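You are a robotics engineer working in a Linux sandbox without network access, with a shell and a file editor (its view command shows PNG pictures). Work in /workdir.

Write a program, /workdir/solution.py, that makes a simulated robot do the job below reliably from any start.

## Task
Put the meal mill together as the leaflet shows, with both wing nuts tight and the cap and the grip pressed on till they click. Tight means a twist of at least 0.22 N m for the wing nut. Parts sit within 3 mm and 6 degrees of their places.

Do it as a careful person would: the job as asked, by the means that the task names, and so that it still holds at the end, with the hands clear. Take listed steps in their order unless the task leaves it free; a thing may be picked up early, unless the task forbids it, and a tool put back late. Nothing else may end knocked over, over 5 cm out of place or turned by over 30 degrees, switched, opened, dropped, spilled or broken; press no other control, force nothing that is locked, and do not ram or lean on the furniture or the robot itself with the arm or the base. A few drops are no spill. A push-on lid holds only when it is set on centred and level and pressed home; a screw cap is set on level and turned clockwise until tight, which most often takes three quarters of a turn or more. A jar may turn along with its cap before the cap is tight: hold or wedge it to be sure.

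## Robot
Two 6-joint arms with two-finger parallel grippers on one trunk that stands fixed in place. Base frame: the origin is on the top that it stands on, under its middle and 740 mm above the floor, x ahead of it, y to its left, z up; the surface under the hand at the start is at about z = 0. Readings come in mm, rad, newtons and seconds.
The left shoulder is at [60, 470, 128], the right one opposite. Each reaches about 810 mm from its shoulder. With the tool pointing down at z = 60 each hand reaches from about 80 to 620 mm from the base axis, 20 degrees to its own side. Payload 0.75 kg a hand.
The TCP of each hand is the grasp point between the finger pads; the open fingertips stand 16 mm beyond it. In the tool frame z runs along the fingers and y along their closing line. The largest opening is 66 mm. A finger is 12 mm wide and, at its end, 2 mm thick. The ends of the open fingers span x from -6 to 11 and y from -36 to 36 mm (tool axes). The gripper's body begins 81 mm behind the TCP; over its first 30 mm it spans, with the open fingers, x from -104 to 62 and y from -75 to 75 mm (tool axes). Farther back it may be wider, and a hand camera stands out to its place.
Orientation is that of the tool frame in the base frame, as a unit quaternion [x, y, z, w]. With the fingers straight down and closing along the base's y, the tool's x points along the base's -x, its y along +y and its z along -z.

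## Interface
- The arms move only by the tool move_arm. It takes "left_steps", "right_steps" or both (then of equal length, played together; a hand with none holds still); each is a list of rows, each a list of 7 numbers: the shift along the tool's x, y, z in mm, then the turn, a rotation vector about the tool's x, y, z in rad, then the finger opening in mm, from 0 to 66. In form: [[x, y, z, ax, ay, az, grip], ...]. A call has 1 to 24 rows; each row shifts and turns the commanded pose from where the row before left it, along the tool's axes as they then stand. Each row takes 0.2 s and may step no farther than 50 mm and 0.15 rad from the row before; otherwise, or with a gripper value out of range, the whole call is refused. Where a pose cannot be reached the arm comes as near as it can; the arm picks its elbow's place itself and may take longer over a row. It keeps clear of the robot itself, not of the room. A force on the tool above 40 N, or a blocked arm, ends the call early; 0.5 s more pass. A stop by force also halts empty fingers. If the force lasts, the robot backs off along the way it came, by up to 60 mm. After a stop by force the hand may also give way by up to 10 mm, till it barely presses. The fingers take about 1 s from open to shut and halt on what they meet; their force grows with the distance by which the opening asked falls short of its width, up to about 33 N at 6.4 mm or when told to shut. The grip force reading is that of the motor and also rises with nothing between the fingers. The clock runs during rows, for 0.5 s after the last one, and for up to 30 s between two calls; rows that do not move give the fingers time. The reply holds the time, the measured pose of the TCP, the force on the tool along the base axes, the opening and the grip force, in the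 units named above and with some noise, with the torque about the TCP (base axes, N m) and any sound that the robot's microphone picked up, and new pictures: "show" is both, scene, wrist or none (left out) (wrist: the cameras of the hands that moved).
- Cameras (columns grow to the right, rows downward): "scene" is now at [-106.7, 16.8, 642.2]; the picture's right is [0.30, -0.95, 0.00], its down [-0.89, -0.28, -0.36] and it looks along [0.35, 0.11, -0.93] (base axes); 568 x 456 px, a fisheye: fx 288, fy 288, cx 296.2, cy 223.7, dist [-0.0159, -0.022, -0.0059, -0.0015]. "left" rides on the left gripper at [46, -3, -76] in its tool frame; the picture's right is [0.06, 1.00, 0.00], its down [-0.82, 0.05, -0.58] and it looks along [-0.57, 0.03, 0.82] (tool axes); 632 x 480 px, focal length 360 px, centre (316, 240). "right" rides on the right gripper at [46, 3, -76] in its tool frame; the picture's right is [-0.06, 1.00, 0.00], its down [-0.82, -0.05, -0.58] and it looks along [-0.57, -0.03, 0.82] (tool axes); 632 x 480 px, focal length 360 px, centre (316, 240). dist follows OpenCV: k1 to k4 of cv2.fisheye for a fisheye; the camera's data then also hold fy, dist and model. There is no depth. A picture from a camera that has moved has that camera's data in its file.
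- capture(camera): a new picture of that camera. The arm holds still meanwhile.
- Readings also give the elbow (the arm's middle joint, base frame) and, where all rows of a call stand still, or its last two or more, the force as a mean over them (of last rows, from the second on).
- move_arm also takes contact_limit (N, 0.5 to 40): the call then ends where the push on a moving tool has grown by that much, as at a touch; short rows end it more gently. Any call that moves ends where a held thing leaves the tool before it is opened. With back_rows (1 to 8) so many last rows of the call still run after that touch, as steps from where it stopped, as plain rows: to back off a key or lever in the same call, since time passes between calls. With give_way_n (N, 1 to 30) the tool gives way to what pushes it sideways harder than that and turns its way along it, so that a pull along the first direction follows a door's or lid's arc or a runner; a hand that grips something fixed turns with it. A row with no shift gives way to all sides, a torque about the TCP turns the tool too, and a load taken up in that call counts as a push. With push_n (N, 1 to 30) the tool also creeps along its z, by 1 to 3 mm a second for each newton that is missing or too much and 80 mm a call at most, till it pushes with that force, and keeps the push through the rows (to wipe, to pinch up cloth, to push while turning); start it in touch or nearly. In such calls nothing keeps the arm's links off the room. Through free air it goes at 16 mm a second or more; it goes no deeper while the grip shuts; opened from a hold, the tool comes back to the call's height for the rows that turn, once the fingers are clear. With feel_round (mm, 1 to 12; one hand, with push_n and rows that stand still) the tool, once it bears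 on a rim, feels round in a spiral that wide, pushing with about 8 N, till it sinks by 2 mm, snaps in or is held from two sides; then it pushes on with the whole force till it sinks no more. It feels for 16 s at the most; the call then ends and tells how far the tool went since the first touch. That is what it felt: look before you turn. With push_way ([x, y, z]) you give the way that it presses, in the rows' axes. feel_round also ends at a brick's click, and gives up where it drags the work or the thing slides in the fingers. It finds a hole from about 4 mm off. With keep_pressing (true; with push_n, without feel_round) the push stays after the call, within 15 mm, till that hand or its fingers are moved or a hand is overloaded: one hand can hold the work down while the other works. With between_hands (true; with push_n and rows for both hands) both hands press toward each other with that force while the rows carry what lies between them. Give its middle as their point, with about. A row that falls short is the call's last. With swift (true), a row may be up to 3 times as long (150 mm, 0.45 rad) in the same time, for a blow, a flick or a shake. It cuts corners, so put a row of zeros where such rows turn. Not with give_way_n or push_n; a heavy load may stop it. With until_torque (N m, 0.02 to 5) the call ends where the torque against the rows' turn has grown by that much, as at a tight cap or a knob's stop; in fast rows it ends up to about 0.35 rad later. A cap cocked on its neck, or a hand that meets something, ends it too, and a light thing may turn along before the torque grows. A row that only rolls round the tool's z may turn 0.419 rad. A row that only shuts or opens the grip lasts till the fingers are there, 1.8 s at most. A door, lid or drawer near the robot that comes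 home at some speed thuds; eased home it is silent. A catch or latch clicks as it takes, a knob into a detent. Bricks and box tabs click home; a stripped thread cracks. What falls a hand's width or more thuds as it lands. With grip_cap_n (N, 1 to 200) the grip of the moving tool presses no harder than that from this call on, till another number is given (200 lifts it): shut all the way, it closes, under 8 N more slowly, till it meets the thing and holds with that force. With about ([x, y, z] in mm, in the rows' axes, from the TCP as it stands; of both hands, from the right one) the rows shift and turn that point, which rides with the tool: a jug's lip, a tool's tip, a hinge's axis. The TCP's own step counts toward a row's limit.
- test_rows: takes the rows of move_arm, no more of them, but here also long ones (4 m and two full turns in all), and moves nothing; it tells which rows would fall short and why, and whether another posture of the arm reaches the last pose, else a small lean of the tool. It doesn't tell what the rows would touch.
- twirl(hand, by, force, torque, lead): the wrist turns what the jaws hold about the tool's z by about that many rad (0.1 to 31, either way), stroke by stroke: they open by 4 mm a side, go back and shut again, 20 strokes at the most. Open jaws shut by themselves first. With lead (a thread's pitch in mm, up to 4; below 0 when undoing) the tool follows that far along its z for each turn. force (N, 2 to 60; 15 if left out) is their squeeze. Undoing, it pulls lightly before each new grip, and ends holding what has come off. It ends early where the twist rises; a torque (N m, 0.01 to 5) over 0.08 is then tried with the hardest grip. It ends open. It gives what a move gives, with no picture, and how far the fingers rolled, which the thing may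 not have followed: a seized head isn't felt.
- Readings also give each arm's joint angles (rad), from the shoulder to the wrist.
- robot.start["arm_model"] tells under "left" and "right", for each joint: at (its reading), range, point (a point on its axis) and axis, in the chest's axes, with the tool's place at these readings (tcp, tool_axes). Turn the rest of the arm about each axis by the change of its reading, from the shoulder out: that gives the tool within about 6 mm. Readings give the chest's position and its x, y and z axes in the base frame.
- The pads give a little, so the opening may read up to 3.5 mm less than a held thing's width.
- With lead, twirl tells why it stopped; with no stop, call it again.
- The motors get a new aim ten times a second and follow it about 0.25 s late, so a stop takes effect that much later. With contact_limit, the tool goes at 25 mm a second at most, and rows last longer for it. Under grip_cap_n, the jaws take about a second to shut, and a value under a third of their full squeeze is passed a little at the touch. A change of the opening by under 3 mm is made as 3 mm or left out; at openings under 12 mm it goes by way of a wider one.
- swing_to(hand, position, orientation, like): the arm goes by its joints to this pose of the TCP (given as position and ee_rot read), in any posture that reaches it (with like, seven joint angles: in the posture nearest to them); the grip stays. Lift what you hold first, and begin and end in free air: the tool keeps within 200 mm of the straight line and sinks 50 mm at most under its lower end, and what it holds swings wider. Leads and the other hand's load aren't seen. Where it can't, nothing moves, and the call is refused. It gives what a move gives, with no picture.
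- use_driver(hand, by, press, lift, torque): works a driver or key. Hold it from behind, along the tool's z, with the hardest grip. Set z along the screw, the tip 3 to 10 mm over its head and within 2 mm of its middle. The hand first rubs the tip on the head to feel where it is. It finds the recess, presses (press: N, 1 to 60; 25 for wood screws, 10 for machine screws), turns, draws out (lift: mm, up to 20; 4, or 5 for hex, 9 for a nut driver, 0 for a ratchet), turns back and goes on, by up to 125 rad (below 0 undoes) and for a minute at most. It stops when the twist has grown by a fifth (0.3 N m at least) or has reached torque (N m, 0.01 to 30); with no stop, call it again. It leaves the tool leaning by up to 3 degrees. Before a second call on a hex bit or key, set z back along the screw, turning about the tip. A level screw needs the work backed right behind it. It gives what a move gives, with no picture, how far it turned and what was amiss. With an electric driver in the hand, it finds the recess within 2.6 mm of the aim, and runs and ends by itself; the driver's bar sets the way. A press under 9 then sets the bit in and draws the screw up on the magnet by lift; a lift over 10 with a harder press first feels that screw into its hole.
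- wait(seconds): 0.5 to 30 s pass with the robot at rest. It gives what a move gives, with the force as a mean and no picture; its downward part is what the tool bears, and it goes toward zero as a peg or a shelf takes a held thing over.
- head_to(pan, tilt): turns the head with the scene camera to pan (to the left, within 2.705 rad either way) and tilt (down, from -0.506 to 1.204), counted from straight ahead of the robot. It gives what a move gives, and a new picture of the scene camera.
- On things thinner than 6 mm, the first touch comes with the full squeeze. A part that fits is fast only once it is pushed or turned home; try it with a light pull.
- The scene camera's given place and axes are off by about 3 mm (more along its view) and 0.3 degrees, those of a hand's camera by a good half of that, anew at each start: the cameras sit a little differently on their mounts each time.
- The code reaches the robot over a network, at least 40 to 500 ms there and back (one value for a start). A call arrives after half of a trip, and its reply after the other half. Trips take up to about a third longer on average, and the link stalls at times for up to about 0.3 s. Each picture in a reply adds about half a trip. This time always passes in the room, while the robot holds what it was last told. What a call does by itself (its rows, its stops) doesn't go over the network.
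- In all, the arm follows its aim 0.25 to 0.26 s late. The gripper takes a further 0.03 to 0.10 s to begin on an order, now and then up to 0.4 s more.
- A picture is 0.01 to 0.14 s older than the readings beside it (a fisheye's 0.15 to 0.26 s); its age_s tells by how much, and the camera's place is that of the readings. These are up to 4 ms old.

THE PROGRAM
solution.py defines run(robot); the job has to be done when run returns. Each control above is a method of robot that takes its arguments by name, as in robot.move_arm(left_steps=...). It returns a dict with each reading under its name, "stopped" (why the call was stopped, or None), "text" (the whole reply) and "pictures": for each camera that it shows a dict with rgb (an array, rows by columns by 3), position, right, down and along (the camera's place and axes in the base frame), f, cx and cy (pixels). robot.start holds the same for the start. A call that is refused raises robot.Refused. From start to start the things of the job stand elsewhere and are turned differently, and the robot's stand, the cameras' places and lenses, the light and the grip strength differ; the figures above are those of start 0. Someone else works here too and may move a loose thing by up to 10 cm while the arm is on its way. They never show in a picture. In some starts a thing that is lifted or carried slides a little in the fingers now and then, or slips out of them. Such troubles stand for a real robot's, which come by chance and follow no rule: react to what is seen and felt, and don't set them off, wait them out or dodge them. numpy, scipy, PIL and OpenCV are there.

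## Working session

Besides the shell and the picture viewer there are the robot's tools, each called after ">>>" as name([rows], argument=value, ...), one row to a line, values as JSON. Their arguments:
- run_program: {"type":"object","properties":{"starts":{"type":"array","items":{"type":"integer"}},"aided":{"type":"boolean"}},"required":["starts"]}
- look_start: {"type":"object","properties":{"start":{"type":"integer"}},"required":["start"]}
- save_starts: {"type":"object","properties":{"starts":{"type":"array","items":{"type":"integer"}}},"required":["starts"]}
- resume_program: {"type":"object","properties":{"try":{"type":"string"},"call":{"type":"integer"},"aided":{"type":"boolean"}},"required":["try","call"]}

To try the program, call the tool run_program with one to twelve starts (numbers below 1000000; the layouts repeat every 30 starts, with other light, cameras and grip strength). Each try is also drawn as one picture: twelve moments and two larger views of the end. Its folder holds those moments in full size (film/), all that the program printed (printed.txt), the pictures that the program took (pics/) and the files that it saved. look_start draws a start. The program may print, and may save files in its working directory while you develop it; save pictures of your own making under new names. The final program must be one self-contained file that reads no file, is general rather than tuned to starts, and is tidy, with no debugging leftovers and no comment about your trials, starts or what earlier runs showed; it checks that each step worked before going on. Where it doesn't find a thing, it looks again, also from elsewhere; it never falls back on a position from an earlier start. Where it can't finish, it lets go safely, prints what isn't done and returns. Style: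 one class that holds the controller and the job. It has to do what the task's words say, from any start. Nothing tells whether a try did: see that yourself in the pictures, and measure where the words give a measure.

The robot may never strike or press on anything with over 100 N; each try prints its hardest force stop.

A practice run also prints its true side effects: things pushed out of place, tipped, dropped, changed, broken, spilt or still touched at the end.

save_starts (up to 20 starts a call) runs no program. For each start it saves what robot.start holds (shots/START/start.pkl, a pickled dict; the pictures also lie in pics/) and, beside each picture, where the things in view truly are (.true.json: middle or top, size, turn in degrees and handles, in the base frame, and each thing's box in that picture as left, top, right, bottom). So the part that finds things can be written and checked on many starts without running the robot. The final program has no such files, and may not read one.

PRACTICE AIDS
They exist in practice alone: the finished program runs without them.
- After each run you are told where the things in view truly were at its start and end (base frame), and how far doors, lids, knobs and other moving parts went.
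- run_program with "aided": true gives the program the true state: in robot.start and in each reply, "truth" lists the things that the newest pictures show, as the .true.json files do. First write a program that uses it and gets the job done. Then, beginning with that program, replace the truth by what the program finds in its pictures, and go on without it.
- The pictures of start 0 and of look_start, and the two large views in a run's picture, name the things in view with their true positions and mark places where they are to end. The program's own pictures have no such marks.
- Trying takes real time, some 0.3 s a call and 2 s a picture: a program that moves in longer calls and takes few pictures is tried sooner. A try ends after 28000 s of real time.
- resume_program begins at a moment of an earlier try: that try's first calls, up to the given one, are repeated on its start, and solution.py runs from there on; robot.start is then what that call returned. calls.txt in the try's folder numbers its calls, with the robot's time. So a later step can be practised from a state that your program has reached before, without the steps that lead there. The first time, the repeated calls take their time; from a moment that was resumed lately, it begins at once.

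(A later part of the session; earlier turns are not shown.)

```bash
cd /workdir; echo '{"go_on":1}' > cfg.json; wc -l src/*.py; cat src/d_job.py
```

```text
   262 src/a_geo.py
    61 src/b_models.py
   132 src/b_parts.py
   415 src/c_see.py
   329 src/d_job.py
   399 src/e_look.py
   201 src/f_plan.py
   694 src/g_work.py
  2493 total


# --------------------------------------------------------------------------- the job

DOWN = np.array([0.0, 0.0, -1.0])
ROOM_HIGH = np.array([395.0, 740.0, 2000.0])
WORK_AREA = np.array(list(product(range(-320, 321, 40), range(-500, 501, 40), [10])), float)
SHELVES = {'mill': (74, 84, 8.0), 'block': (35, 55, 26.0), 'board': (50, 50, 12.0), 'rest': (28, 51, 12.0)}
SLACK = 1.0
BRIDGE_TOP = 194.7
THREAD_PITCH = 1.25
SNUG_TURN = 5.75 * 2 * pi
FORK_PLAY = 0.73
ROLL_RANGE = 2.8
DROOP = shift(12) @ ry(radians(6.5)) @ shift(-12)


def stage(name, base, seat, gates, entry=None, way=DOWN, drop=2.0, order=None, nose=(0, 0, 0), click=0.0, slew=0.0,
          beyond=0.0, rest=np.eye(4)):
    """One part's place in the frame of its base, and the way in.

    Gates are the distances before the seat at which its nose has to find a close fit, and
    entry is where it is still clear of everything. Where it sticks, it is turned to and fro
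    by slew. It may be let go drop mm before the seat, or is led against a stop by aiming
    beyond it, or has to be pressed for its last click mm. Once let go, it moves by rest.
    """
    return Record(name=name, base=base, seat=seat, gates=gates, entry=entry or gates[0] + 24, way=np.array(way),
                  drop=drop, order=order or KINDS[name].order, nose=nose, click=click, slew=slew, beyond=beyond,
                  rest=rest)


STAGES = [
    stage('pan', 'mill', shift(-18.5, 0, 8.5) @ rz(-pi / 2), (89,), 104, (1.0, 0, 0), 0, nose=(0, 45, 34), beyond=6),
    stage('shaft', 'mill', shift(z=52), (22,), 57, nose=(0, 0, 38)),
    stage('cone burr', 'shaft', shift(z=28), (168, 138, 68), drop=20, slew=0.2),
    stage('worm', 'shaft', shift(z=62), (134, 104, 34), drop=12, slew=0.2),
    stage('ring burr', 'mill', shift(z=80) @ rz(pi / 2), (15,), 195, drop=6, slew=0.06),
    stage('hopper', 'mill', shift(z=99), (50, 10), 176, nose=(0, 0, 66), slew=0.02),
    stage('spacer', 'mill', shift(0, POST, 164.7), (43.5,)),
    stage('spacer', 'mill', shift(0, -POST, 164.7), (43.5,)),
    stage('bridge', 'mill', shift(z=184.7), (63.5, 23.5), slew=0.02),
    stage('bush', 'shaft', shift(z=132.7), (63.5, 33.5, 10)),
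    stage('wing nut', 'mill', shift(0, POST, 202.5), (5.5,), 30, drop=0.5, order=ROUND),
    stage('wing nut', 'mill', shift(0, -POST, 202.5), (5.5,), 30, drop=0.5, order=ROUND),
    stage('setting ring', 'shaft', shift(z=154.7), (41.5, 11.5)),
    stage('crank', 'shaft', shift(z=168.7), (27.5, 14.5), order=4, slew=0.14, rest=DROOP),
    stage('grip', 'crank', shift(CRANK_ARM, 0, 14), (31,), drop=0, click=5),
    stage('cap', 'shaft', shift(z=184), (12,), drop=0, click=4),
]
CRANK_STAGE = STAGES[-3]


def is_tight(twists):
    """Whether the twists read in small steps, in N m, show a tight nut. Some 0.1 N m of each is the wrist's friction."""
    return max(twists, default=0) > 0.5 or sum(twist > 0.38 for twist in twists) > 16


class Assembler:
    """Controls both arms and does the job."""

    def __init__(self, robot):
        self.robot = robot
        self.random = np.random.default_rng(0)
        self.things = []
        self.sightings = []
        self.misses = []
        self.failures = []
        self.doubts = Counter()
        self.clicked = False
        self.jolted = False
        self.table_colour = {}
        self.mill = None
        self.floor = 215.0
        self.arms = {}
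        for hand in SIDE:
            read = reading_pose(robot.start, hand)
            lens = inv(read) @ camera_pose(robot.start['pictures'][hand])
            self.arms[hand] = Record(
                given_lens=lens, lens=lens, base=np.eye(4), offsets=np.zeros(6), mount=np.eye(4), trim=np.eye(4),
                aim=read, known=False, joints=backward(hand, read), goal=None, stance=None, later=[],
                way=np.zeros(6), lag=np.zeros(6), borne=np.zeros(6), view=None, move=None,
                order=FULL_OPENING, opening=robot.start[hand + '_opening'], load=None, held=None, width=0.0,
                rest=backward(hand, shift(250, -450 * SIDE[hand], 330) @ pointing(0.3 * SIDE[hand], 0)))

    # ------------------------------------------------------------------------ moving

    def pose_at(self, hand, joints=None):
        """The true pose of the tool at these joint readings, or at the present ones."""
        arm = self.arms[hand]
        joints = arm.joints if joints is None else joints
        return arm.base @ forward(hand, joints + arm.offsets) @ arm.mount @ arm.trim

    def joints_for(self, hand, pose):
        arm = self.arms[hand]
        return backward(hand, inv(arm.base) @ pose @ inv(arm.mount @ arm.trim)) - arm.offsets

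    def listen(self, reply):
        heard = reply.get('heard') or ''
        self.clicked |= 'click' in heard or 'snap' in heard
        self.jolted |= 'thud' in heard
        return reply

    def note(self, reply):
        """Takes in the readings of a reply."""
        self.reply = self.listen(reply)
        for hand, arm in self.arms.items():
            joints = backward(hand, reading_pose(reply, hand))
            arm.joints = np.where(np.isnan(joints), arm.joints, joints)
            arm.opening = reply[hand + '_opening']
            if arm.load is not None:
                arm.load.pose = self.pose_at(hand) @ arm.held

    def send(self, hand, aims, **options):
        """Commands a row for each aim. Returns whether all of them were carried out."""
        arm, poses = self.arms[hand], [self.arms[hand].aim]
        for aim in aims:
            step = step_of(inv(poses[-1]) @ aim)
            poses += list(between(poses[-1], aim, int(max(norm(step[:3]) / 49, norm(step[3:]) / 0.148)) + 1))
        for first in range(0, len(poses) - 1, 24):
            batch = np.array(poses[first:first + 25])
            rows = [[*step, float(arm.order)] for step in step_of(inv(batch[:-1]) @ batch[1:]).tolist()]
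            reply = self.robot.move_arm(**{hand + '_steps': rows}, **options)
            self.note(reply)
            short = reply['stopped'] or 'as far as the arm can' in reply['text']
            arm.aim, arm.known = batch[-1], arm.known and not short
            if reply['stopped']:
                # From a stop till its next swing, the robot makes up for the arm's sag by itself.
                arm.aim, arm.borne = reading_pose(reply, hand), arm.borne + arm.lag
                arm.lag, arm.way = np.zeros((2, 6))
            if arm.load is not None and ('left the tool' in reply['text'] or arm.opening < arm.width / 2 - 2):
                name, arm.load = arm.load.name, None
                raise InterruptedError(f'the {name} has slipped out of the {hand} hand')
            if short:
                return False
        return True

    def regain(self, hand):
        """Makes the arm's commanded pose a known one, by a swing to where it stands."""
        arm = self.arms[hand]
        lag = np.clip(arm.lag + arm.borne, -0.015, 0.015)
        joints = np.clip(arm.joints + lag, JOINT_LOW - JOINT_SPARE, JOINT_HIGH + JOINT_SPARE)
        aim = forward(hand, joints)
        with suppress(self.robot.Refused):
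            self.note(self.robot.swing_to(hand=hand, position=aim[:3, 3].tolist(), like=np.insert(joints, 2, 0).tolist(),
                                          orientation=Rotation.from_matrix(aim[:3, :3]).as_quat().tolist()))
            arm.aim, arm.known, arm.lag = aim, True, lag
            arm.borne, arm.way = np.zeros((2, 6))

    def follow(self, hand, path, touching=False, onward=False, **options):
        """Leads the joints along a path, allowing for their sag and for their friction.

        An onward path begins where the last one was to end, so a push is kept up.
        """
        arm, aims = self.arms[hand], []
        last, run = arm.goal if onward else arm.joints, np.zeros(6)
        for joints in path:
            change, last = joints - last, joints
            arm.way = np.clip(arm.way + change / 0.002, -1, 1)
            run = np.where(run * change < 0, 0, run) + change
            aims.append(joints + arm.lag + JOINT_FRICTION * arm.way)
        aims = np.clip(aims, JOINT_LOW - JOINT_SPARE - 0.02, JOINT_HIGH + JOINT_SPARE)
        done = self.send(hand, forward(hand, aims), **options)
        arm.goal = last if done else arm.joints
        if done and not touching:
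            arm.lag = np.clip(arm.lag + 0.8 * (abs(run) > 0.005) * (last - arm.joints), -0.04, 0.04)
        return done

    def straight(self, hand, pose, pace=10.0, **options):
        """Moves the tool along a straight line, by about pace mm a row."""
        start = self.pose_at(hand, self.arms[hand].goal if options.get('onward') else None)
        step = step_of(inv(start) @ pose)
        count = int(max(norm(step[:3]), 200 * norm(step[3:])) / pace) + 1
        path = self.joints_for(hand, between(start, pose, count))
        path = path[np.cumsum(joint_room(path) < -JOINT_SPARE) == 0]
        return len(path) > 0 and self.follow(hand, path, **options) and len(path) == count

    def error_from(self, hand, pose, way=DOWN):
        """How far the tool is from a pose; an error along way counts half."""
        error = step_of(inv(pose) @ self.pose_at(hand))
        offset = pose[:3, :3] @ error[:3]
        return max(norm(np.cross(offset, way)), abs(offset @ way) / 2, norm(error[3:]) * 45)

    def settle(self, hand, pose, way=DOWN, back=7.0, tolerance=0.6, tries=5):
        """Brings the tool exactly to a pose, with all joints arriving as if it went on along way."""
        goal = self.joints_for(hand, pose)
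        before = self.joints_for(hand, shift(*(-back * way)) @ pose)
        if min(joint_room(goal), joint_room(before)) < -JOINT_SPARE:
            return np.inf
        before -= 0.007 * np.where(goal > before, 1, -1)
        arm, error = self.arms[hand], np.inf
        for _ in range(tries):
            lead, lag, last = int(norm((before - arm.joints) * JOINT_LEVER) / 15) + 2, arm.lag, error
            self.follow(hand, [*np.linspace(arm.joints, before, lead)[1:], before, *np.linspace(before, goal, 6)[1:]])
            error = self.error_from(hand, pose, way)
            if error > max(2.5, 0.8 * last):
                arm.lag = lag
                break
            if error < tolerance:
                break
        return error

    def open_to(self, hand, opening, **options):
        arm = self.arms[hand]
        arm.order = float(np.clip(opening, 0, FULL_OPENING))
        self.send(hand, [arm.aim] * 2, **options)

    def fixtures(self, without=()):
        """Points on all that stands still."""
        clouds = [placed(t.pose, t.kind.cloud) for t in self.things if not any(t is w for w in without)]
        return np.concatenate([*clouds, FEET_CLOUD]).astype(np.float32)

    def arm_rods(self, hand, joints):
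        elbow, wrist, _ = (frame[:3, 3] for frame in links(hand, joints + self.arms[hand].offsets))
        return rod(elbow, wrist, 36), rod(SHOULDER[hand], elbow, 45)

    def arm_cloud(self, hand, joints):
        rods = [loft.reshape(-1, 3) for loft in self.arm_rods(hand, joints)]
        return np.concatenate([placed(self.pose_at(hand, joints), HAND_CLOUD), *rods]).astype(np.float32)

    def arm_mesh(self, hand):
        arm, tool = self.arms[hand], self.pose_at(hand)
        return solid(*(placed(tool, loft) for loft in (*fingers(arm.opening, 1.5), *HAND_BODY)),
                     *(loft[[0, -1]] for loft in self.arm_rods(hand, arm.joints)))

    def obstacles(self, hand):
        """Points on all that this hand could hit."""
        other = OTHER[hand]
        return np.r_[self.fixtures([self.arms[hand].load]), self.arm_cloud(other, self.arms[other].joints)]

    def clearance(self, hand, joints, points, opening=None, floor=0.0, enough=40.0, laden=True):
        """The least gap between the arm, at these joints, and the points, the table or the walls."""
        arm = self.arms[hand]
        opening = arm.order if opening is None else opening
        elbow, wrist, tool = links(hand, joints + arm.offsets)
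        elbow, wrist, tool = elbow[:3, 3], wrist[:3, 3], arm.base @ tool @ arm.mount
        corners = HAND_CORNERS + np.outer(HAND_CORNERS[:, 2] > -60, (0, opening / 2, 0)) * np.sign(HAND_CORNERS)
        corners = placed(tool, corners)
        laden = laden and arm.load is not None
        if laden:
            load = box_corners(arm.load.kind.mesh.corners)
            corners = np.r_[corners, placed(tool @ arm.held, load)]
        reach = np.r_[corners, [wrist, elbow]] - self.mill.pose[:3, 3]
        gaps = [enough, corners[:, 2].min() - max(floor, self.floor), (ROOM_HIGH - reach).min()]
        near = within(points, corners.min(0) - enough, corners.max(0) + enough)
        if laden:
            inside = placed(inv(tool @ arm.held), near)
            gaps.append(np.maximum(load.min(0) - inside, inside - load.max(0)).max(1).min(initial=enough))
        near = ((near - tool[:3, 3]) @ tool[:3, :3]).astype(np.float32)
        gaps.append(gap(within(near, (-107 - enough, -999, -999), (68 + enough, 999, enough - 64)), BODY_PLANES) - 2)
        near[:, 1] = abs(near[:, 1]) - opening / 2
        gaps.append(gap(within(near, np.array([-27, 0, -75]) - enough, np.array([27, 24, 16]) + enough), FINGER_PLANES))
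        for start, end, radius in ((wrist, elbow, 40), (elbow, 0.6 * elbow + 0.4 * SHOULDER[hand], 44)):
            near = within(points, np.minimum(start, end) - radius - enough, np.maximum(start, end) + radius + enough)
            near = near - start
            share = np.clip(near @ (end - start) / norm(end - start) ** 2, 0, 1)
            gaps.append(norm(near - share[:, None] * (end - start), axis=1).min(initial=99) - radius)
        return min(gaps)

    def allowed(self, hand, joints, ask=True):
        """Whether the robot lets the hand come this near to the foot of its own arm."""
        pose = forward(hand, joints + (0, -0.01, 0.02, 0, 0, 0))
        if norm((placed(pose, HAND_CLOUD) - SHOULDER[hand])[:, :2], axis=1).min() > 135:
            return True
        row = [*step_of(inv(self.arms[hand].aim) @ pose).tolist(), 40.0]
        return ask and 'body' not in self.robot.test_rows(**{hand + '_steps': [row]})['text']

    def route(self, hand, goal, margin):
        """Joint positions by which the arm gets to goal without touching anything, if there are any."""
        arm, points = self.arms[hand], self.obstacles(hand)
        ends = np.array([arm.joints, goal])
        end_gaps = np.array([self.clearance(hand, q, points, enough=margin + 3) for q in ends])
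        end_spots = forward(hand, ends)[:, :3, 3]

        def free(joints):
            away = norm(end_spots - forward(hand, joints)[:3, 3], axis=1)
            need = min(margin, (end_gaps - 3 + 0.12 * away).min())
            return self.clearance(hand, joints, points, enough=margin) >= need

        nodes = [arm.rest]
        for end in ends:
            pose = self.pose_at(hand, end)
            nodes += [self.joints_for(hand, shift(z=rise) @ pose @ shift(z=-back))
                      for rise, back in ((25, 0), (60, 0), (130, 0), (0, 40), (40, 70))]
            nodes += [end - (0, lift, bend, 0, 0, 0)
                      for lift, bend in ((0.15, 0), (0.35, 0), (0.7, 0), (0.6, -0.4), (0.2, 0.5))]
        for extra in (0, 25, 60, 120):
            mixes = self.random.uniform(size=(extra, 6))
            nodes += list(ends[0] * mixes + ends[1] * (1 - mixes) - (0, 0.4, 0, 0, 0, 0)
                          + self.random.normal(size=(extra, 6)) * 0.35)
            nodes = [q for q in nodes if joint_room(q) > 0 and free(q)]
            graph = np.array([*ends, *nodes])
            lengths = norm((graph[:, None] - graph) * JOINT_LEVER, axis=2) + 30
            tested = set()
            while True:
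                total, before = dijkstra(lengths, indices=1, return_predecessors=True)
                if np.isinf(total[0]):
                    break
                chain = [0]
                while chain[-1] != 1:
                    chain.append(before[chain[-1]])
                for a, b in zip(chain, chain[1:]):
                    if (a, b) not in tested:
                        tested.add((a, b))
                        steps = np.linspace(graph[a], graph[b], int(lengths[a, b] / 20) + 2)[1:-1]
                        if not all(free(q) for q in self.random.permutation(steps)):
                            lengths[a, b] = lengths[b, a] = 0
                            break
                else:
                    return list(graph[chain])
        return []

    def travel(self, hand, goal, margin=25.0):
        """Takes the arm through free air to the joint position goal."""
        if joint_room(goal) < -JOINT_SPARE:
            return False
        if not self.arms[hand].known:
            self.regain(hand)
        route = self.route(hand, goal, margin) or self.route(hand, goal, margin / 2.5)
        path = []
        for first, last in zip(route, route[1:]):
            count = int(norm((last - first) * JOINT_LEVER) / 32) + 3
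            path += [first + (last - first) * (1 - np.cos(pi * (i + 1) / count)) / 2 for i in range(count)]
        self.arms[hand].trim = np.eye(4)
        return bool(path) and self.follow(hand, path)

    def park(self, hand):
        arm = self.arms[hand]
        if abs(arm.joints - arm.rest).max() > 0.1:
            self.travel(hand, arm.rest)
```

```bash
cd /workdir; cat src/e_look.py src/f_plan.py
```

```text
    # ----------------------------------------------------------------------- looking

    def look(self, camera):
        """Takes a picture and gives it its true pose, its edges and its colours."""
        picture = self.listen(self.robot.capture(camera=camera))['pictures'][camera]
        image = cv2.GaussianBlur(100 * picture['rgb'].astype(np.uint16), (0, 0), 0.7)
        view = Record(camera=camera, image=image, focal=picture['f'], dist=picture.get('dist'),
                      centre=np.array([picture['cx'], picture['cy']]) - 0.5, pose=camera_pose(picture), screens=[])
        if camera in SIDE:
            arm = self.arms[camera]
            view.joints, view.pose = arm.joints, self.pose_at(camera) @ arm.lens
            view.screens.append(facing(solid(*fingers(arm.opening, 0.9)), inv(arm.lens)))
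        view.screens += [facing(self.arm_mesh(hand), inv(view.pose)) for hand in SIDE if hand != camera]
        self.digest(view)
        return view

    def digest(self, view):
        view.clear = np.ones(view.image.shape[:2], np.uint8)
        for screen in view.screens:
            view.clear *= 1 - silhouette(view, screen)
        view.edges = edge_map(view.image) * view.clear[..., None]
        spots = self.shown(view, view.pose, WORK_AREA + (self.mill.pose[:3, 3] if self.mill else (300, 0, 0)))[1]
        if len(spots) > 15 or view.camera not in self.table_colour:
            self.table_colour[view.camera] = np.median(view.image[spots[:, 1], spots[:, 0]], axis=0)
        view.colours = colour_maps(view.image, view.clear, self.table_colour[view.camera])

    @staticmethod
    def shown(view, pose, points, border=4):
        """Which points this view's camera would show from a pose, and their pixels."""
        seen = placed(inv(pose), points)
        pixels = np.round(project(view, seen).clip(-9, 9999)).astype(int)
        shown = (seen[:, 2] > 1) & in_picture(view, pixels, border)
        shown[shown] = view.clear[pixels[shown, 1], pixels[shown, 0]] > 0
        return shown, pixels[shown]

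    def viewpoints(self, hand, target, distances, elevations, rolls=(0,), turn=15):
        """The joint positions at which the hand's camera looks at a point."""
        distance, elevation, heading, roll = np.array(
            list(product(distances, elevations, range(0, 360, turn), rolls)), float).T
        tools = pointing(radians(heading), radians(55 - elevation)) @ rz(radians(roll))
        cameras = tools @ self.arms[hand].lens
        tools[:, :3, 3] = target - cameras[:, :3, 3] - cameras[:, :3, 2] * distance[:, None]
        joints = self.joints_for(hand, tools)
        return joints[joint_room(joints) > 0.05]

    def face(self, hand, target, radius, distances, elevations, cost_of, keep_off=(), floor=50.0):
        """Takes the hand's camera to a clear view of a point. cost_of judges the lines of sight."""
        arm = self.arms[hand]
        choices = self.viewpoints(hand, target, distances, elevations)
        eyes = (self.pose_at(hand, choices) @ arm.lens)[:, :3, 3]
        costs = cost_of(target - eyes) + norm((choices - arm.joints) * JOINT_LEVER, axis=1) / 1800
        points = np.concatenate([self.obstacles(hand), *keep_off])
        around = points[norm(points - target, axis=1) > radius] - target
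        tries = 3
        for i in np.argsort(costs):
            ray = unit(eyes[i] - target)
            ahead = around[(around @ ray > 0) & (around @ ray < norm(eyes[i] - target))]
            if (tries and norm(np.cross(ahead, ray), axis=1).min(initial=99) > 9
                    and self.clearance(hand, choices[i], points, FULL_OPENING, floor, 22) >= 22
                    and self.allowed(hand, choices[i])):
                arm.order, tries = FULL_OPENING, tries - 1
                if self.travel(hand, choices[i]):
                    return True
        return False

    # ------------------------------------------------------------------- calibrating

    def find_mill(self):
        """Finds the mill's body, the largest red thing, with the head's camera."""
        kind = KINDS['mill']
        for pan, tilt in ((0.0, 1.1), (0.3, 0.95), (-0.3, 0.95)):
            self.note(self.robot.head_to(pan=pan, tilt=tilt))
            view = self.look('scene')
            spots = ground(view, np.dstack(np.indices(view.clear.shape)[::-1]), 40)
            red = (view.colours['red'] > 127) & (abs(spots - (375, 0, 40)) < (275, 450, 1)).all(2)
            count, _, sizes, centres = cv2.connectedComponentsWithStats(
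                cv2.morphologyEx(red.astype(np.uint8), cv2.MORPH_OPEN, np.ones((5, 5))))
            if count > 1:
                x, y, _ = ground(view, centres[1 + sizes[1:, cv2.CC_STAT_AREA].argmax()], 45)
                mill = Record(name='mill', kind=kind, seated=True)
                starts = [shift(x, y) @ rz(radians(yaw)) for yaw in range(-40, 41, 10)]
                locate([view], mill, starts, 30, (10, 10, 0, 0, 0, 0.2))
                if mill.score > 0.4:
                    self.mill = mill
                    self.things.append(mill)
                    return True
        return False

    def find_clutter(self):
        """Finds the tall things at the back of the table, which the arms have to keep off."""
        view = self.look('scene')
        spots = list(product(range(400, 800, 90), range(-630, 631, 90)))
        for name, yaws in (('leaflet', range(-45, 46, 15)), ('tin', [0])):
            thing = Record(name=name, kind=KINDS[name], seated=False)
            starts = [shift(x, y) @ rz(radians(yaw)) for x, y in spots for yaw in yaws]
            locate([view], thing, starts, 60, (20, 20, 0, 0, 0, 0.2), keep=5)
            if thing.score > 0.25:
                self.things.append(thing)

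    def fit_lens(self, hand, views):
        """Finds where the camera truly sits on the hand, from the open fingers in its pictures."""
        arm, steps = self.arms[hand], []
        for view in views:
            seen = Record(**{**vars(view), 'pose': arm.given_lens, 'screens': [], 'edges': edge_map(view.image)})
            tips = Record(kind=Record(mesh=solid(*fingers(FULL_OPENING, 0, FINGER)), colour=None), pose=np.eye(4))
            offset, _ = best_shift(seen, tips.kind, tips.pose, 20)
            free = loose(seen, (2, 2, 2, 0.003, 0.003, 0.003), seen.pose)
            free.step[:2] = -offset * 100 / seen.focal
            seen.pose = seen.pose @ nudge(free.step)
            refine([seen], [tips], [free], (10, 6, 4, 3, 2, 2))
            steps.append(free.step)
        arm.lens = arm.given_lens @ nudge(np.median(steps, axis=0))

    def sight_mill(self, view, reach):
        """Finds the mill in a hand's picture and keeps that for the calibration."""
        mill = self.mill
        offset, _ = best_shift(view, mill.kind, mill.pose, reach)
        view.pose = view.pose @ nudge([0, 0, 0, offset[1] / view.focal, -offset[0] / view.focal, 0])
        refine([view], [mill], [loose(view, (30, 30, 30, 0.2, 0.2, 0.2), mill.pose @ shift(z=70))],
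               (14, 10, 7, 5, 3, 2, 2))
        if mill.fit > 0.4 and mill.count > 300:
            self.sightings.append((view.camera, view.joints, inv(view.pose) @ mill.pose))

    def fit_arms(self):
        """Finds the joint offsets, the hands' mounts and the mill's pose that suit all sightings."""
        first, middle = self.mill.pose, shift(z=70)

        def apply(x):
            self.mill.pose = shift(x[0], x[1]) @ first @ rz(x[2] / 300)
            for (hand, arm), (offsets, mount, base) in zip(self.arms.items(), x[3:].reshape(2, 3, 6)):
                shoulder = shift(*SHOULDER[hand])
                arm.offsets, arm.mount = offsets / 150, nudge(mount / (3, 3, 3, 1000, 1000, 1000))
                arm.base = shoulder @ nudge(base / (5, 5, 5, 1500, 1500, 1500)) @ inv(shoulder)

        def residuals(x):
            apply(x)
            errors = np.array([inv(self.mill.pose @ middle) @ self.pose_at(hand, joints) @ self.arms[hand].lens
                               @ seen @ middle for hand, joints, seen in self.sightings])
            return np.r_[(step_of(errors) * (1, 1, 1, 120, 120, 120)).ravel(), 0.06 * x]

        result = least_squares(residuals, np.zeros(39), loss='soft_l1')
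        apply(result.x)
        return result.fun[:-39].reshape(-1, 6)

    def tour(self, hand, goals):
        """Takes a picture from each of some joint positions high over the table."""
        arm, goals, views = self.arms[hand], list(goals), []
        while goals:
            goal = goals.pop(int(norm((goals - arm.joints) * JOINT_LEVER, axis=1).argmin()))
            if self.travel(hand, goal, 35):
                views.append(self.look(hand))
        self.park(hand)
        return views

    def calibrate(self):
        """Shows the mill to each hand's camera from widely different postures. Returns the views."""
        views = []
        for hand in SIDE:
            points, choices = self.obstacles(hand), []
            for distance in range(280, 700, 50):
                if len(choices) < 120 or distance < 450:
                    choices += [q for q in self.viewpoints(hand, placed(self.mill.pose, (0, 0, 70)), [distance],
                                                           range(15, 90, 8), (-30, 0, 30))
                                if self.clearance(hand, q, points, floor=225) >= 36]
            choices, chosen = np.array(choices), [self.arms[hand].joints]
            for _ in range(9):
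                chosen.append(choices[norm(choices[:, None] - chosen, axis=2).min(1).argmax()])
            own = self.tour(hand, chosen[1:])
            for view in own:
                self.sight_mill(view, 60)
            self.fit_lens(hand, own)
            self.arms[hand].view = Record(**{key: vars(own[0])[key] for key in ('image', 'clear', 'focal', 'centre', 'dist')})
            views += own
        for again in (True, False):
            self.misfit = self.fit_arms()
            self.sightings = []
            for view in views:
                view.pose = self.pose_at(view.camera, view.joints) @ self.arms[view.camera].lens
                if again:
                    self.sight_mill(view, 12)
        return views

    # ----------------------------------------------------------------- finding things

    def covered(self, view, pose, spots):
        """Which spots this view's camera would show well from a pose."""
        rays = pose[:3, 3] - spots
        return self.shown(view, pose, spots, 30)[0] & (norm(rays, axis=1) < 560) & (unit(rays)[:, 2] > 0.7)

    def survey(self, views):
        """Adds views from above till they show each spot of the work area twice."""
        spots = placed(self.mill.pose, WORK_AREA)
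        for hand in SIDE:
            own = spots[:, 1] * SIDE[hand] < 20
            points = self.obstacles(hand)
            choices = np.concatenate([self.viewpoints(hand, spot, (400,), (65, 85), turn=45)
                                      for spot in spots[own][::5]])
            cover = np.array([self.covered(self.arms[hand].view, pose, spots) & own
                              for pose in self.pose_at(hand, choices) @ self.arms[hand].lens])
            need, goals = 2.0 - sum((self.covered(view, view.pose, spots) for view in views), 0 * spots[:, 0]), []
            while len(goals) < 9:
                gains = cover @ need.clip(0, 2) ** 2 * self.random.uniform(0.9, 1.0, len(cover))
                best = gains.argmax()
                if gains[best] < 12:
                    break
                if self.clearance(hand, choices[best], points, floor=215) >= 36:
                    goals.append(choices[best])
                    need -= cover[best]
                cover[norm(choices - choices[best], axis=1) < 0.25] = False
            views += self.tour(hand, goals)
        self.floor = 0.0
        return views

    def levels_at(self, name, point):
        """The heights at which a thing of this name could rest near a point."""
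        levels = {0.0, 12.0} if name == 'bridge' else {0.0}
        for thing in self.things:
            if thing.name in SHELVES and name not in SHELVES:
                *size, level = SHELVES[thing.name]
                if (abs(placed(inv(thing.pose), point)[:2]) < np.add(size, 8)).all():
                    levels.add(level)
        return levels

    def fitted(self, views, name, middle, reach, slack=0.0):
        """A thing of this name for each way in which it can rest near a point, fitted to the views."""
        kind, trials, lean = KINDS[name], [], 0.002
        groups = [resting_poses(kind, *middle[:2], level, int(np.clip(300 / kind.radius, 4, 18)), [rest])
                  for level in self.levels_at(name, middle) for rest in kind.rests]
        if name == 'shaft' and middle[2] > 60:
            upright = Record(kind=kind, pose=shift(*middle[:2], 6))
            groups, lean = [[pose @ rz(yaw) for pose in leaning_poses(upright, (9,)) for yaw in (0, 0.5, 1.0)]], 0.02
        for starts in groups:
            trials.append(Record(name=name, kind=kind, seated=False, sure=False))
            trials[-1].views = locate(views, trials[-1], starts, reach, (5, 5, 0.3, lean, lean, 0.2),
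                                      keep=2 + 3 * (lean > 0.01), slack=slack)
        return trials

    def weigh(self, views, name, middle):
        """A thing of this name near a point, placed and scored by the views that show it best."""
        radius = KINDS[name].radius
        ring = (middle + circle(min(radius * 0.6, 40), 0, 8))[None]
        merits = [sample(view, view.open, ring).mean() ** 2 * scale_at(view, middle)
                  * unit(view.pose[:3, 3] - middle)[2] for view in views]
        views = [views[i] for i in np.argsort(merits)[:-5:-1] if merits[i] > 0.3 * max(merits)]
        leads = []
        for thing in self.fitted(views[:1], name, middle, 6 + radius / (2 if name == 'pan' else 4)) if views else ():
            doubt = 0.12 * sum(n == name and norm(spot - middle_of(thing)) < 15 for n, spot in self.misses)
            doubt += 0.15 * (name == 'shaft' and middle[2] < 60)
            doubt -= 0.1 * any(radius < 25 and norm(middle_of(t) - middle) < 100 for t in self.all_named('board'))
            del thing.views
            leads.append(Record(name=name, thing=thing, views=views, doubt=doubt,
                                score=match(views, thing.kind, thing.pose, 3) - doubt))
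        return max(leads, key=lambda lead: lead.score, default=Record(name=name, score=0.0))

    def find(self, views, names, faintest=0.2):
        """Finds things of these names in the views and adds them to the known ones."""
        low, high = placed(self.mill.pose, WORK_AREA).min(0) - 60, placed(self.mill.pose, WORK_AREA).max(0) + 60
        cells = np.dstack(np.meshgrid(*(np.arange(low[i], high[i], CELL) for i in (0, 1)), indexing='ij'))
        for view in views:
            view.open = view.clear * ~cover(view, Record(kind=Record(mesh=FEET), pose=np.eye(4)))
            for thing in self.things:
                if thing.name not in SHELVES or thing is self.mill:
< truncated lines 264-348 >
..."""
        spots = [spot for missed, spot in self.misses if missed == name]
        if everywhere or not spots:
            for hand in SIDE:
                self.park(hand)
                self.open_to(hand, FULL_OPENING)
            views = self.survey([])
        else:
            views = self.views_of(spots[-1] * (1, 1, 0), 90, 340, 78, 3)
        self.find(views, self.missing(), 0.13)

    def recognise(self, views, names, middle, reach):
        """The thing, of any of these names, that close views show near a point. The first name is likeliest."""
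        best = max((trial for name, way in product(names, (1, -1))
                    for trial in self.fitted(views[::way], name, middle, reach, SLACK)),
                   key=lambda trial: trial.score + 0.02 * (trial.name == names[0]))
        if best.kind.order in (2, 4) and abs(best.pose[2, 2]) > 0.9:
            best_turn(best.views, best)
            locate(views, best, [best.pose], 1, (2, 2, 0.5, 0.002, 0.002, 0.05), slack=SLACK)
        if 0.2 < best.score < 0.55 and best.name != 'shaft':
            leaning = Record(**vars(best))
            locate(views, leaning, leaning_poses(best), 5, (5, 5, 3, 0.1, 0.1, 0.2), keep=5, slack=SLACK)
            best = leaning if leaning.score > best.score + 0.1 else best
        del best.views
        return best

    def inspect(self, thing):
        """Looks closely at a loose part, and finds out what it is and how it rests.

        Returns whether it is the part that it was taken for.
        """
        name, kind, middle, views = thing.name, thing.kind, middle_of(thing), []
        for elevation in (62, 62) if name == 'shaft' else (75, 45):
            views = self.views_of(middle, kind.radius + 12, 130 + kind.radius * 1.3, elevation, earlier=views)
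        if not views:
            return False
        doubted = self.missing() + [t.name for t in self.things if t.kind.grips and not t.sure]
        rivals = {other for other in doubted if other != name and KINDS[other].colour == kind.colour
                  and 0.6 < KINDS[other].radius / kind.radius < 1.6 and kind.radius < 45 and not thing.sure}
        for reach in np.array([12, 36]) + kind.radius / 4:
            best = self.recognise(views, [name, *sorted(rivals)], middle, reach)
            if best.score > 0.35:
                break
        known = [t for t in self.loose_parts(thing) if norm(middle_of(t) - middle_of(best)) < 8]
        if best.score < 0.35 or any(t.sure or t.name == best.name for t in known):
            self.forget(thing)
            return False
        if best.name != name and best.name not in self.missing():
            double = min((t for t in self.all_named(best.name) if not t.sure), key=lambda t: t.score)
            double.name, double.kind = name, kind
        vars(thing).update(vars(best), sure=True)
        return best.name == name

    # ---------------------------------------------------------------------- planning

    def named(self, name):
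        return self.all_named(name)[0]

    def seat_of(self, step):
        return self.named(step.base).pose @ step.seat

    def way_of(self, step):
        return self.named(step.base).pose[:3, :3] @ step.way

    def pan_corridor(self):
        """Points on the table in front of the mill, where the pan has to pass."""
        return placed(self.mill.pose, list(product(range(-190, -50, 5), range(-30, 31, 5), [10])))

    def free_places(self, thing):
        """Some poses on the table, well apart, in which a part could be set down."""
        kind, spots = thing.kind, placed(self.mill.pose, WORK_AREA)
        spots = spots[(spots[:, 0] > 80) & (spots[:, 0] < 560) & (abs(WORK_AREA[:, 1]) < 440)]
        points = np.concatenate([self.fixtures([thing]), *placed(self.mill.pose, [circle(r, 0, 60) for r in (60, 115)])])
        if not self.is_seated('pan'):
            points = np.r_[points, self.pan_corridor(), self.pan_corridor() - (30, 0, 0)]
        near = cKDTree(points[points[:, 2] < 260, :2])
        room = near.query(spots[:, :2])[0]
        merit = np.where(room > 30, room.clip(0, 90 + kind.radius) - 0.12 * abs(spots[:, 1]), -np.inf)
        steady = [rest for rest in kind.rests if rest[2, 2] > -0.9 and (kind.order != 2 or abs(rest[2, 0]) < 0.99)]
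        places = []
        for _ in range(12):
            if merit.max() > -np.inf:
                spot = spots[merit.argmax()]
                merit[norm(spots - spot, axis=1) < 100] = -np.inf
                places += [pose for pose in resting_poses(kind, *spot[:2], step=30, rests=steady)
                           if near.query(placed(pose, kind.cloud[::5])[:, :2])[0].min() > 20]
        return places

    def first_costs(self, hand, tools, grips, rise):
        """The least that grips at these tool poses can cost: by reach, lean and the table alone."""
        costs = np.full(tools.shape[:-2], np.inf)
        lowest = (tools[..., 2, :3] @ HAND_CORNERS.T.astype(tools.dtype)).min(-1) + tools[..., 2, 3]
        widths = np.array([grip.width for grip in grips])[:, None]
        slant = abs(tools[..., 2, 1])
        fine = (lowest - slant * (widths / 2 + 7) > 1.2) & (slant < 0.5) & (tools[..., 2, 2] < 0.2)
        room = np.minimum(joint_room(self.joints_for(hand, tools[fine])),
                          joint_room(self.joints_for(hand, shift(*rise) @ tools[fine])))
        costs[fine] = np.where(room > 0.02, 0.03 / (room.clip(0, 1) + 0.05), np.inf)
        return costs + 2 * slant * (widths > 5) + np.array([grip.cost for grip in grips])[:, None] / 2

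    def least_gap(self, hand, poses, points, opening):
        """The least clearance at some tool poses; the test ends at the first one that fails."""
        least = 12.0
        for joints in self.joints_for(hand, np.array(poses)):
            if joint_room(joints) < -0.02:
                return 0.0
            least = min(least, self.clearance(hand, joints, points, opening, enough=least, laden=False))
            if least < 1.2:
                return 0.0
        return least

    def table_cost(self, hand, kind, pose, grip, points):
        """What the lack of room adds to the cost of a grip on a part that rests at this pose."""
        tool, opening = pose @ grip.pose, min(FULL_OPENING, grip.width + 14)
        poses = [tool @ shift(z=-back) for back in (0, 20, grip.run_up)]
        least = self.least_gap(hand, poses, np.r_[points, placed(pose, kind.cloud).astype(np.float32)], opening)
        least = min(least, self.least_gap(hand, [shift(z=35) @ tool], points, grip.width))
        return 2.5 / least if least > 1.2 else np.inf

    def seat_cost(self, hand, step, seat, grip, points):
        """The same for a part on its way to the seat; also how far before it to let go."""
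        way, best = self.way_of(step), (np.inf, 0.0)
        for drop in np.linspace(0, step.drop, int(step.drop / 4) + 2):
            pose = shift(*(-drop * way)) @ seat
            tool = pose @ grip.pose
            least = self.least_gap(hand, [tool @ shift(z=-back) for back in (0, 20, grip.run_up - 15)], points,
                                   min(FULL_OPENING, grip.width + 9))
            if least > 1.2:
                best = min(best, (2.5 / least + drop / 15, drop))
            if least > 5:
                break
        if best[0] < np.inf:
            poses = [shift(*(-ahead * way)) @ seat @ grip.pose
                     for ahead in np.linspace(step.entry, best[1], int(step.entry / 25) + 2)[:-1]]
            least = self.least_gap(hand, poses, points, grip.width)
            best = (best[0] + 2.5 / least if least > 1.2 else np.inf, best[1])
        return best

    def plan(self, thing, step=None, without=()):
        """The first of the cheapest moves that bring a part to its seat, or just to a free spot.

        On its way the part may be set down on the table, to turn it or to change hands.
        """
        kind, grips, hands = thing.kind, thing.kind.grips, list(SIDE)
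        points = self.fixtures([thing, *without])
        poses = np.array([grip.pose for grip in grips])[:, None]
        turns = rz(np.arange(kind.order) * 2 * pi / kind.order)
        places = [thing.pose, *self.free_places(thing)]
        # costs[place, hand, grip, turn] start as lower bounds, and are made true where they matter.
        costs = np.array([[self.first_costs(hand, place @ turns @ poses, grips, (0, 0, 35)) for hand in hands]
                          + np.array(0.8 * (place[2, 2] < 0.9)) for place in places])
        costs += np.array([[1.5 * sum(failure == (hand, id(grip)) for failure in self.failures) for grip in grips]
                           for hand in hands])[..., None]
        tables, allowed = Record(costs=costs, least=costs.min(-1), known=np.zeros(costs.shape, bool)), set()
        if step:
            seats = self.seat_of(step) @ rz(np.arange(step.order) * 2 * pi / step.order)
            costs = np.array([self.first_costs(hand, seats @ poses, grips, -step.entry * self.way_of(step))
                              for hand in hands]) + self.seat_bias(step, seats, poses)
            goals = Record(costs=costs, least=costs.min(-1), known=np.zeros(costs.shape, bool))
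            drops = np.zeros(costs.shape)
        # How a square hole is turned can't be seen while its part lies on its side.
        keyed = step and step.name in ('cone burr', 'worm')
        blind = np.array([np.inf if keyed and place[2, 2] < 0.9 else 0.0 for place in places])[:, None, None]
        for count in range(4000):
            # values[n][place, hand, grip] is the cost still to come for a part just taken up, with n more stops.
            values = [blind + (goals.least if step else tables.least[1:].min(0, initial=np.inf))]
            stops = []
            for _ in range(3 if step else 0):
                onward = (tables.least + values[-1])[1:].min((1, 2), initial=np.inf)
                stops.append(tables.least[1:] + onward[:, None, None] + 2.5)
                values.append(np.minimum(values[0], stops[-1].min(0, initial=np.inf)))
            place, chain = 0, []
            for level in range(len(values) - 1, -1, -1):
                total = tables.least[place] + values[level][place]
                h, g = np.unravel_index(total.argmin(), total.shape)
                if np.isinf(total[h, g]):
                    return None
                chain.append((place, h, g, tables.costs[place, h, g].argmin()))
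                if step and values[level][place, h, g] == values[0][place, h, g]:
                    chain.append((h, g, goals.costs[h, g].argmin()))
                    break
                place = 1 + (stops[level - 1] if step else tables.least[1:])[:, h, g].argmin()
                chain.append((place, h, g, tables.costs[place, h, g].argmin()))
            unknown = [at for at in chain if not (tables if len(at) == 4 else goals).known[at]]
            for at in unknown:
                (h, g, k), book = at[-3:], tables if len(at) == 4 else goals
                if book is tables:
                    extra = self.table_cost(hands[h], kind, places[at[0]] @ turns[k], grips[g], points)
                else:
                    extra, drops[at] = self.seat_cost(hands[h], step, seats[k], grips[g], points)
                book.costs[at] += max(extra - (0.4 if book is tables else 0.8) - count / 250, -0.1)
                book.known[at], book.least[at[:-1]] = True, book.costs[at[:-1]].min()
            for at in chain[:2] * (not unknown):
                if len(at) == 4 and at not in allowed:
                    hand, tool = hands[at[1]], places[at[0]] @ turns[at[3]] @ grips[at[2]].pose
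                    allowed.add(at)
                    if not all(self.allowed(hand, self.joints_for(hand, tool @ shift(z=-back)), len(allowed) < 30)
                               for back in (0, 55)):
                        tables.costs[at], unknown = np.inf, [at]
                        tables.least[at[:-1]] = tables.costs[at[:-1]].min()
            if not unknown:
                (_, h, g, k), end = chain[:2]
                final = len(end) == 3
                return Record(hand=hands[h], grip=grips[g], turn=turns[k], final=final, moves=len(chain) // 2,
                              goal=inv(self.seat_of(step)) @ seats[end[-1]] if final
                              else places[end[0]] @ turns[end[-1]], drop=drops[end] if final else 0.0)
        return None

    def seat_bias(self, step, seats, poses):
        """What a stage adds to the cost of each grip and turn at its seat."""
        if step.name == 'crank':
            return np.where(seats[:, :3, 0] @ self.mill.pose[:3, 1] < -0.7, 0.0, np.inf)
        if step.name == 'pan':
            return np.where(poses[..., 1, 3] < -25, 0.0, np.inf)
        return np.where(abs(poses[..., 2, 1]) < 0.6, 0.0, np.inf)

    def loose_parts(self, but=None):
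        return [thing for thing in self.things if thing.kind.grips and not thing.seated and thing is not but]

    def blocker(self, thing, step):
        """The loose part that leaves no room to move this one, if there is such a part."""
        near = cKDTree(placed(thing.pose, thing.kind.cloud))
        if step and step.name == 'pan':
            near = cKDTree(np.r_[near.data, self.pan_corridor()])
        others = sorted(self.loose_parts(thing), key=lambda t: near.query(placed(t.pose, t.kind.cloud))[0].min())
        if self.plan(thing, step, others):
            return next(t for i, t in enumerate(others) if self.plan(thing, step, others[:i + 1]))
        return None

    def can_pick(self, thing, points):
        """Whether some hand could take a part up among these points."""
        kind = thing.kind
        poses = thing.pose @ rz(np.arange(kind.order) * 2 * pi / kind.order)
        for hand in SIDE:
            costs = self.first_costs(hand, poses @ np.array([grip.pose for grip in kind.grips])[:, None], kind.grips,
                                     (0, 0, 35))
            if any(self.table_cost(hand, kind, poses[k], kind.grips[g], points) < np.inf
                   for g, k in zip(*np.nonzero(costs < np.inf))):
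                return True
        return False

    def misplaced(self):
        """The loose parts that lie in the pan's way, or that the growing mill would put out of reach."""
        corridor, points = cKDTree(self.pan_corridor()[:, :2]), self.fixtures(self.loose_parts())
        seats, found = {'mill': self.mill.pose}, []
        for step in STAGES:
            for thing in self.all_named(step.name) * (step.name not in seats and step.name != 'pan'):
                if not thing.seated and (corridor.query(placed(thing.pose, thing.kind.cloud)[:, :2])[0].min() < 8
                                         or not self.can_pick(thing, points)):
                    found.append(thing)
            seats[step.name] = seats[step.base] @ step.seat
            points = np.r_[points, placed(seats[step.name], KINDS[step.name].cloud).astype(np.float32)]
        return found
```

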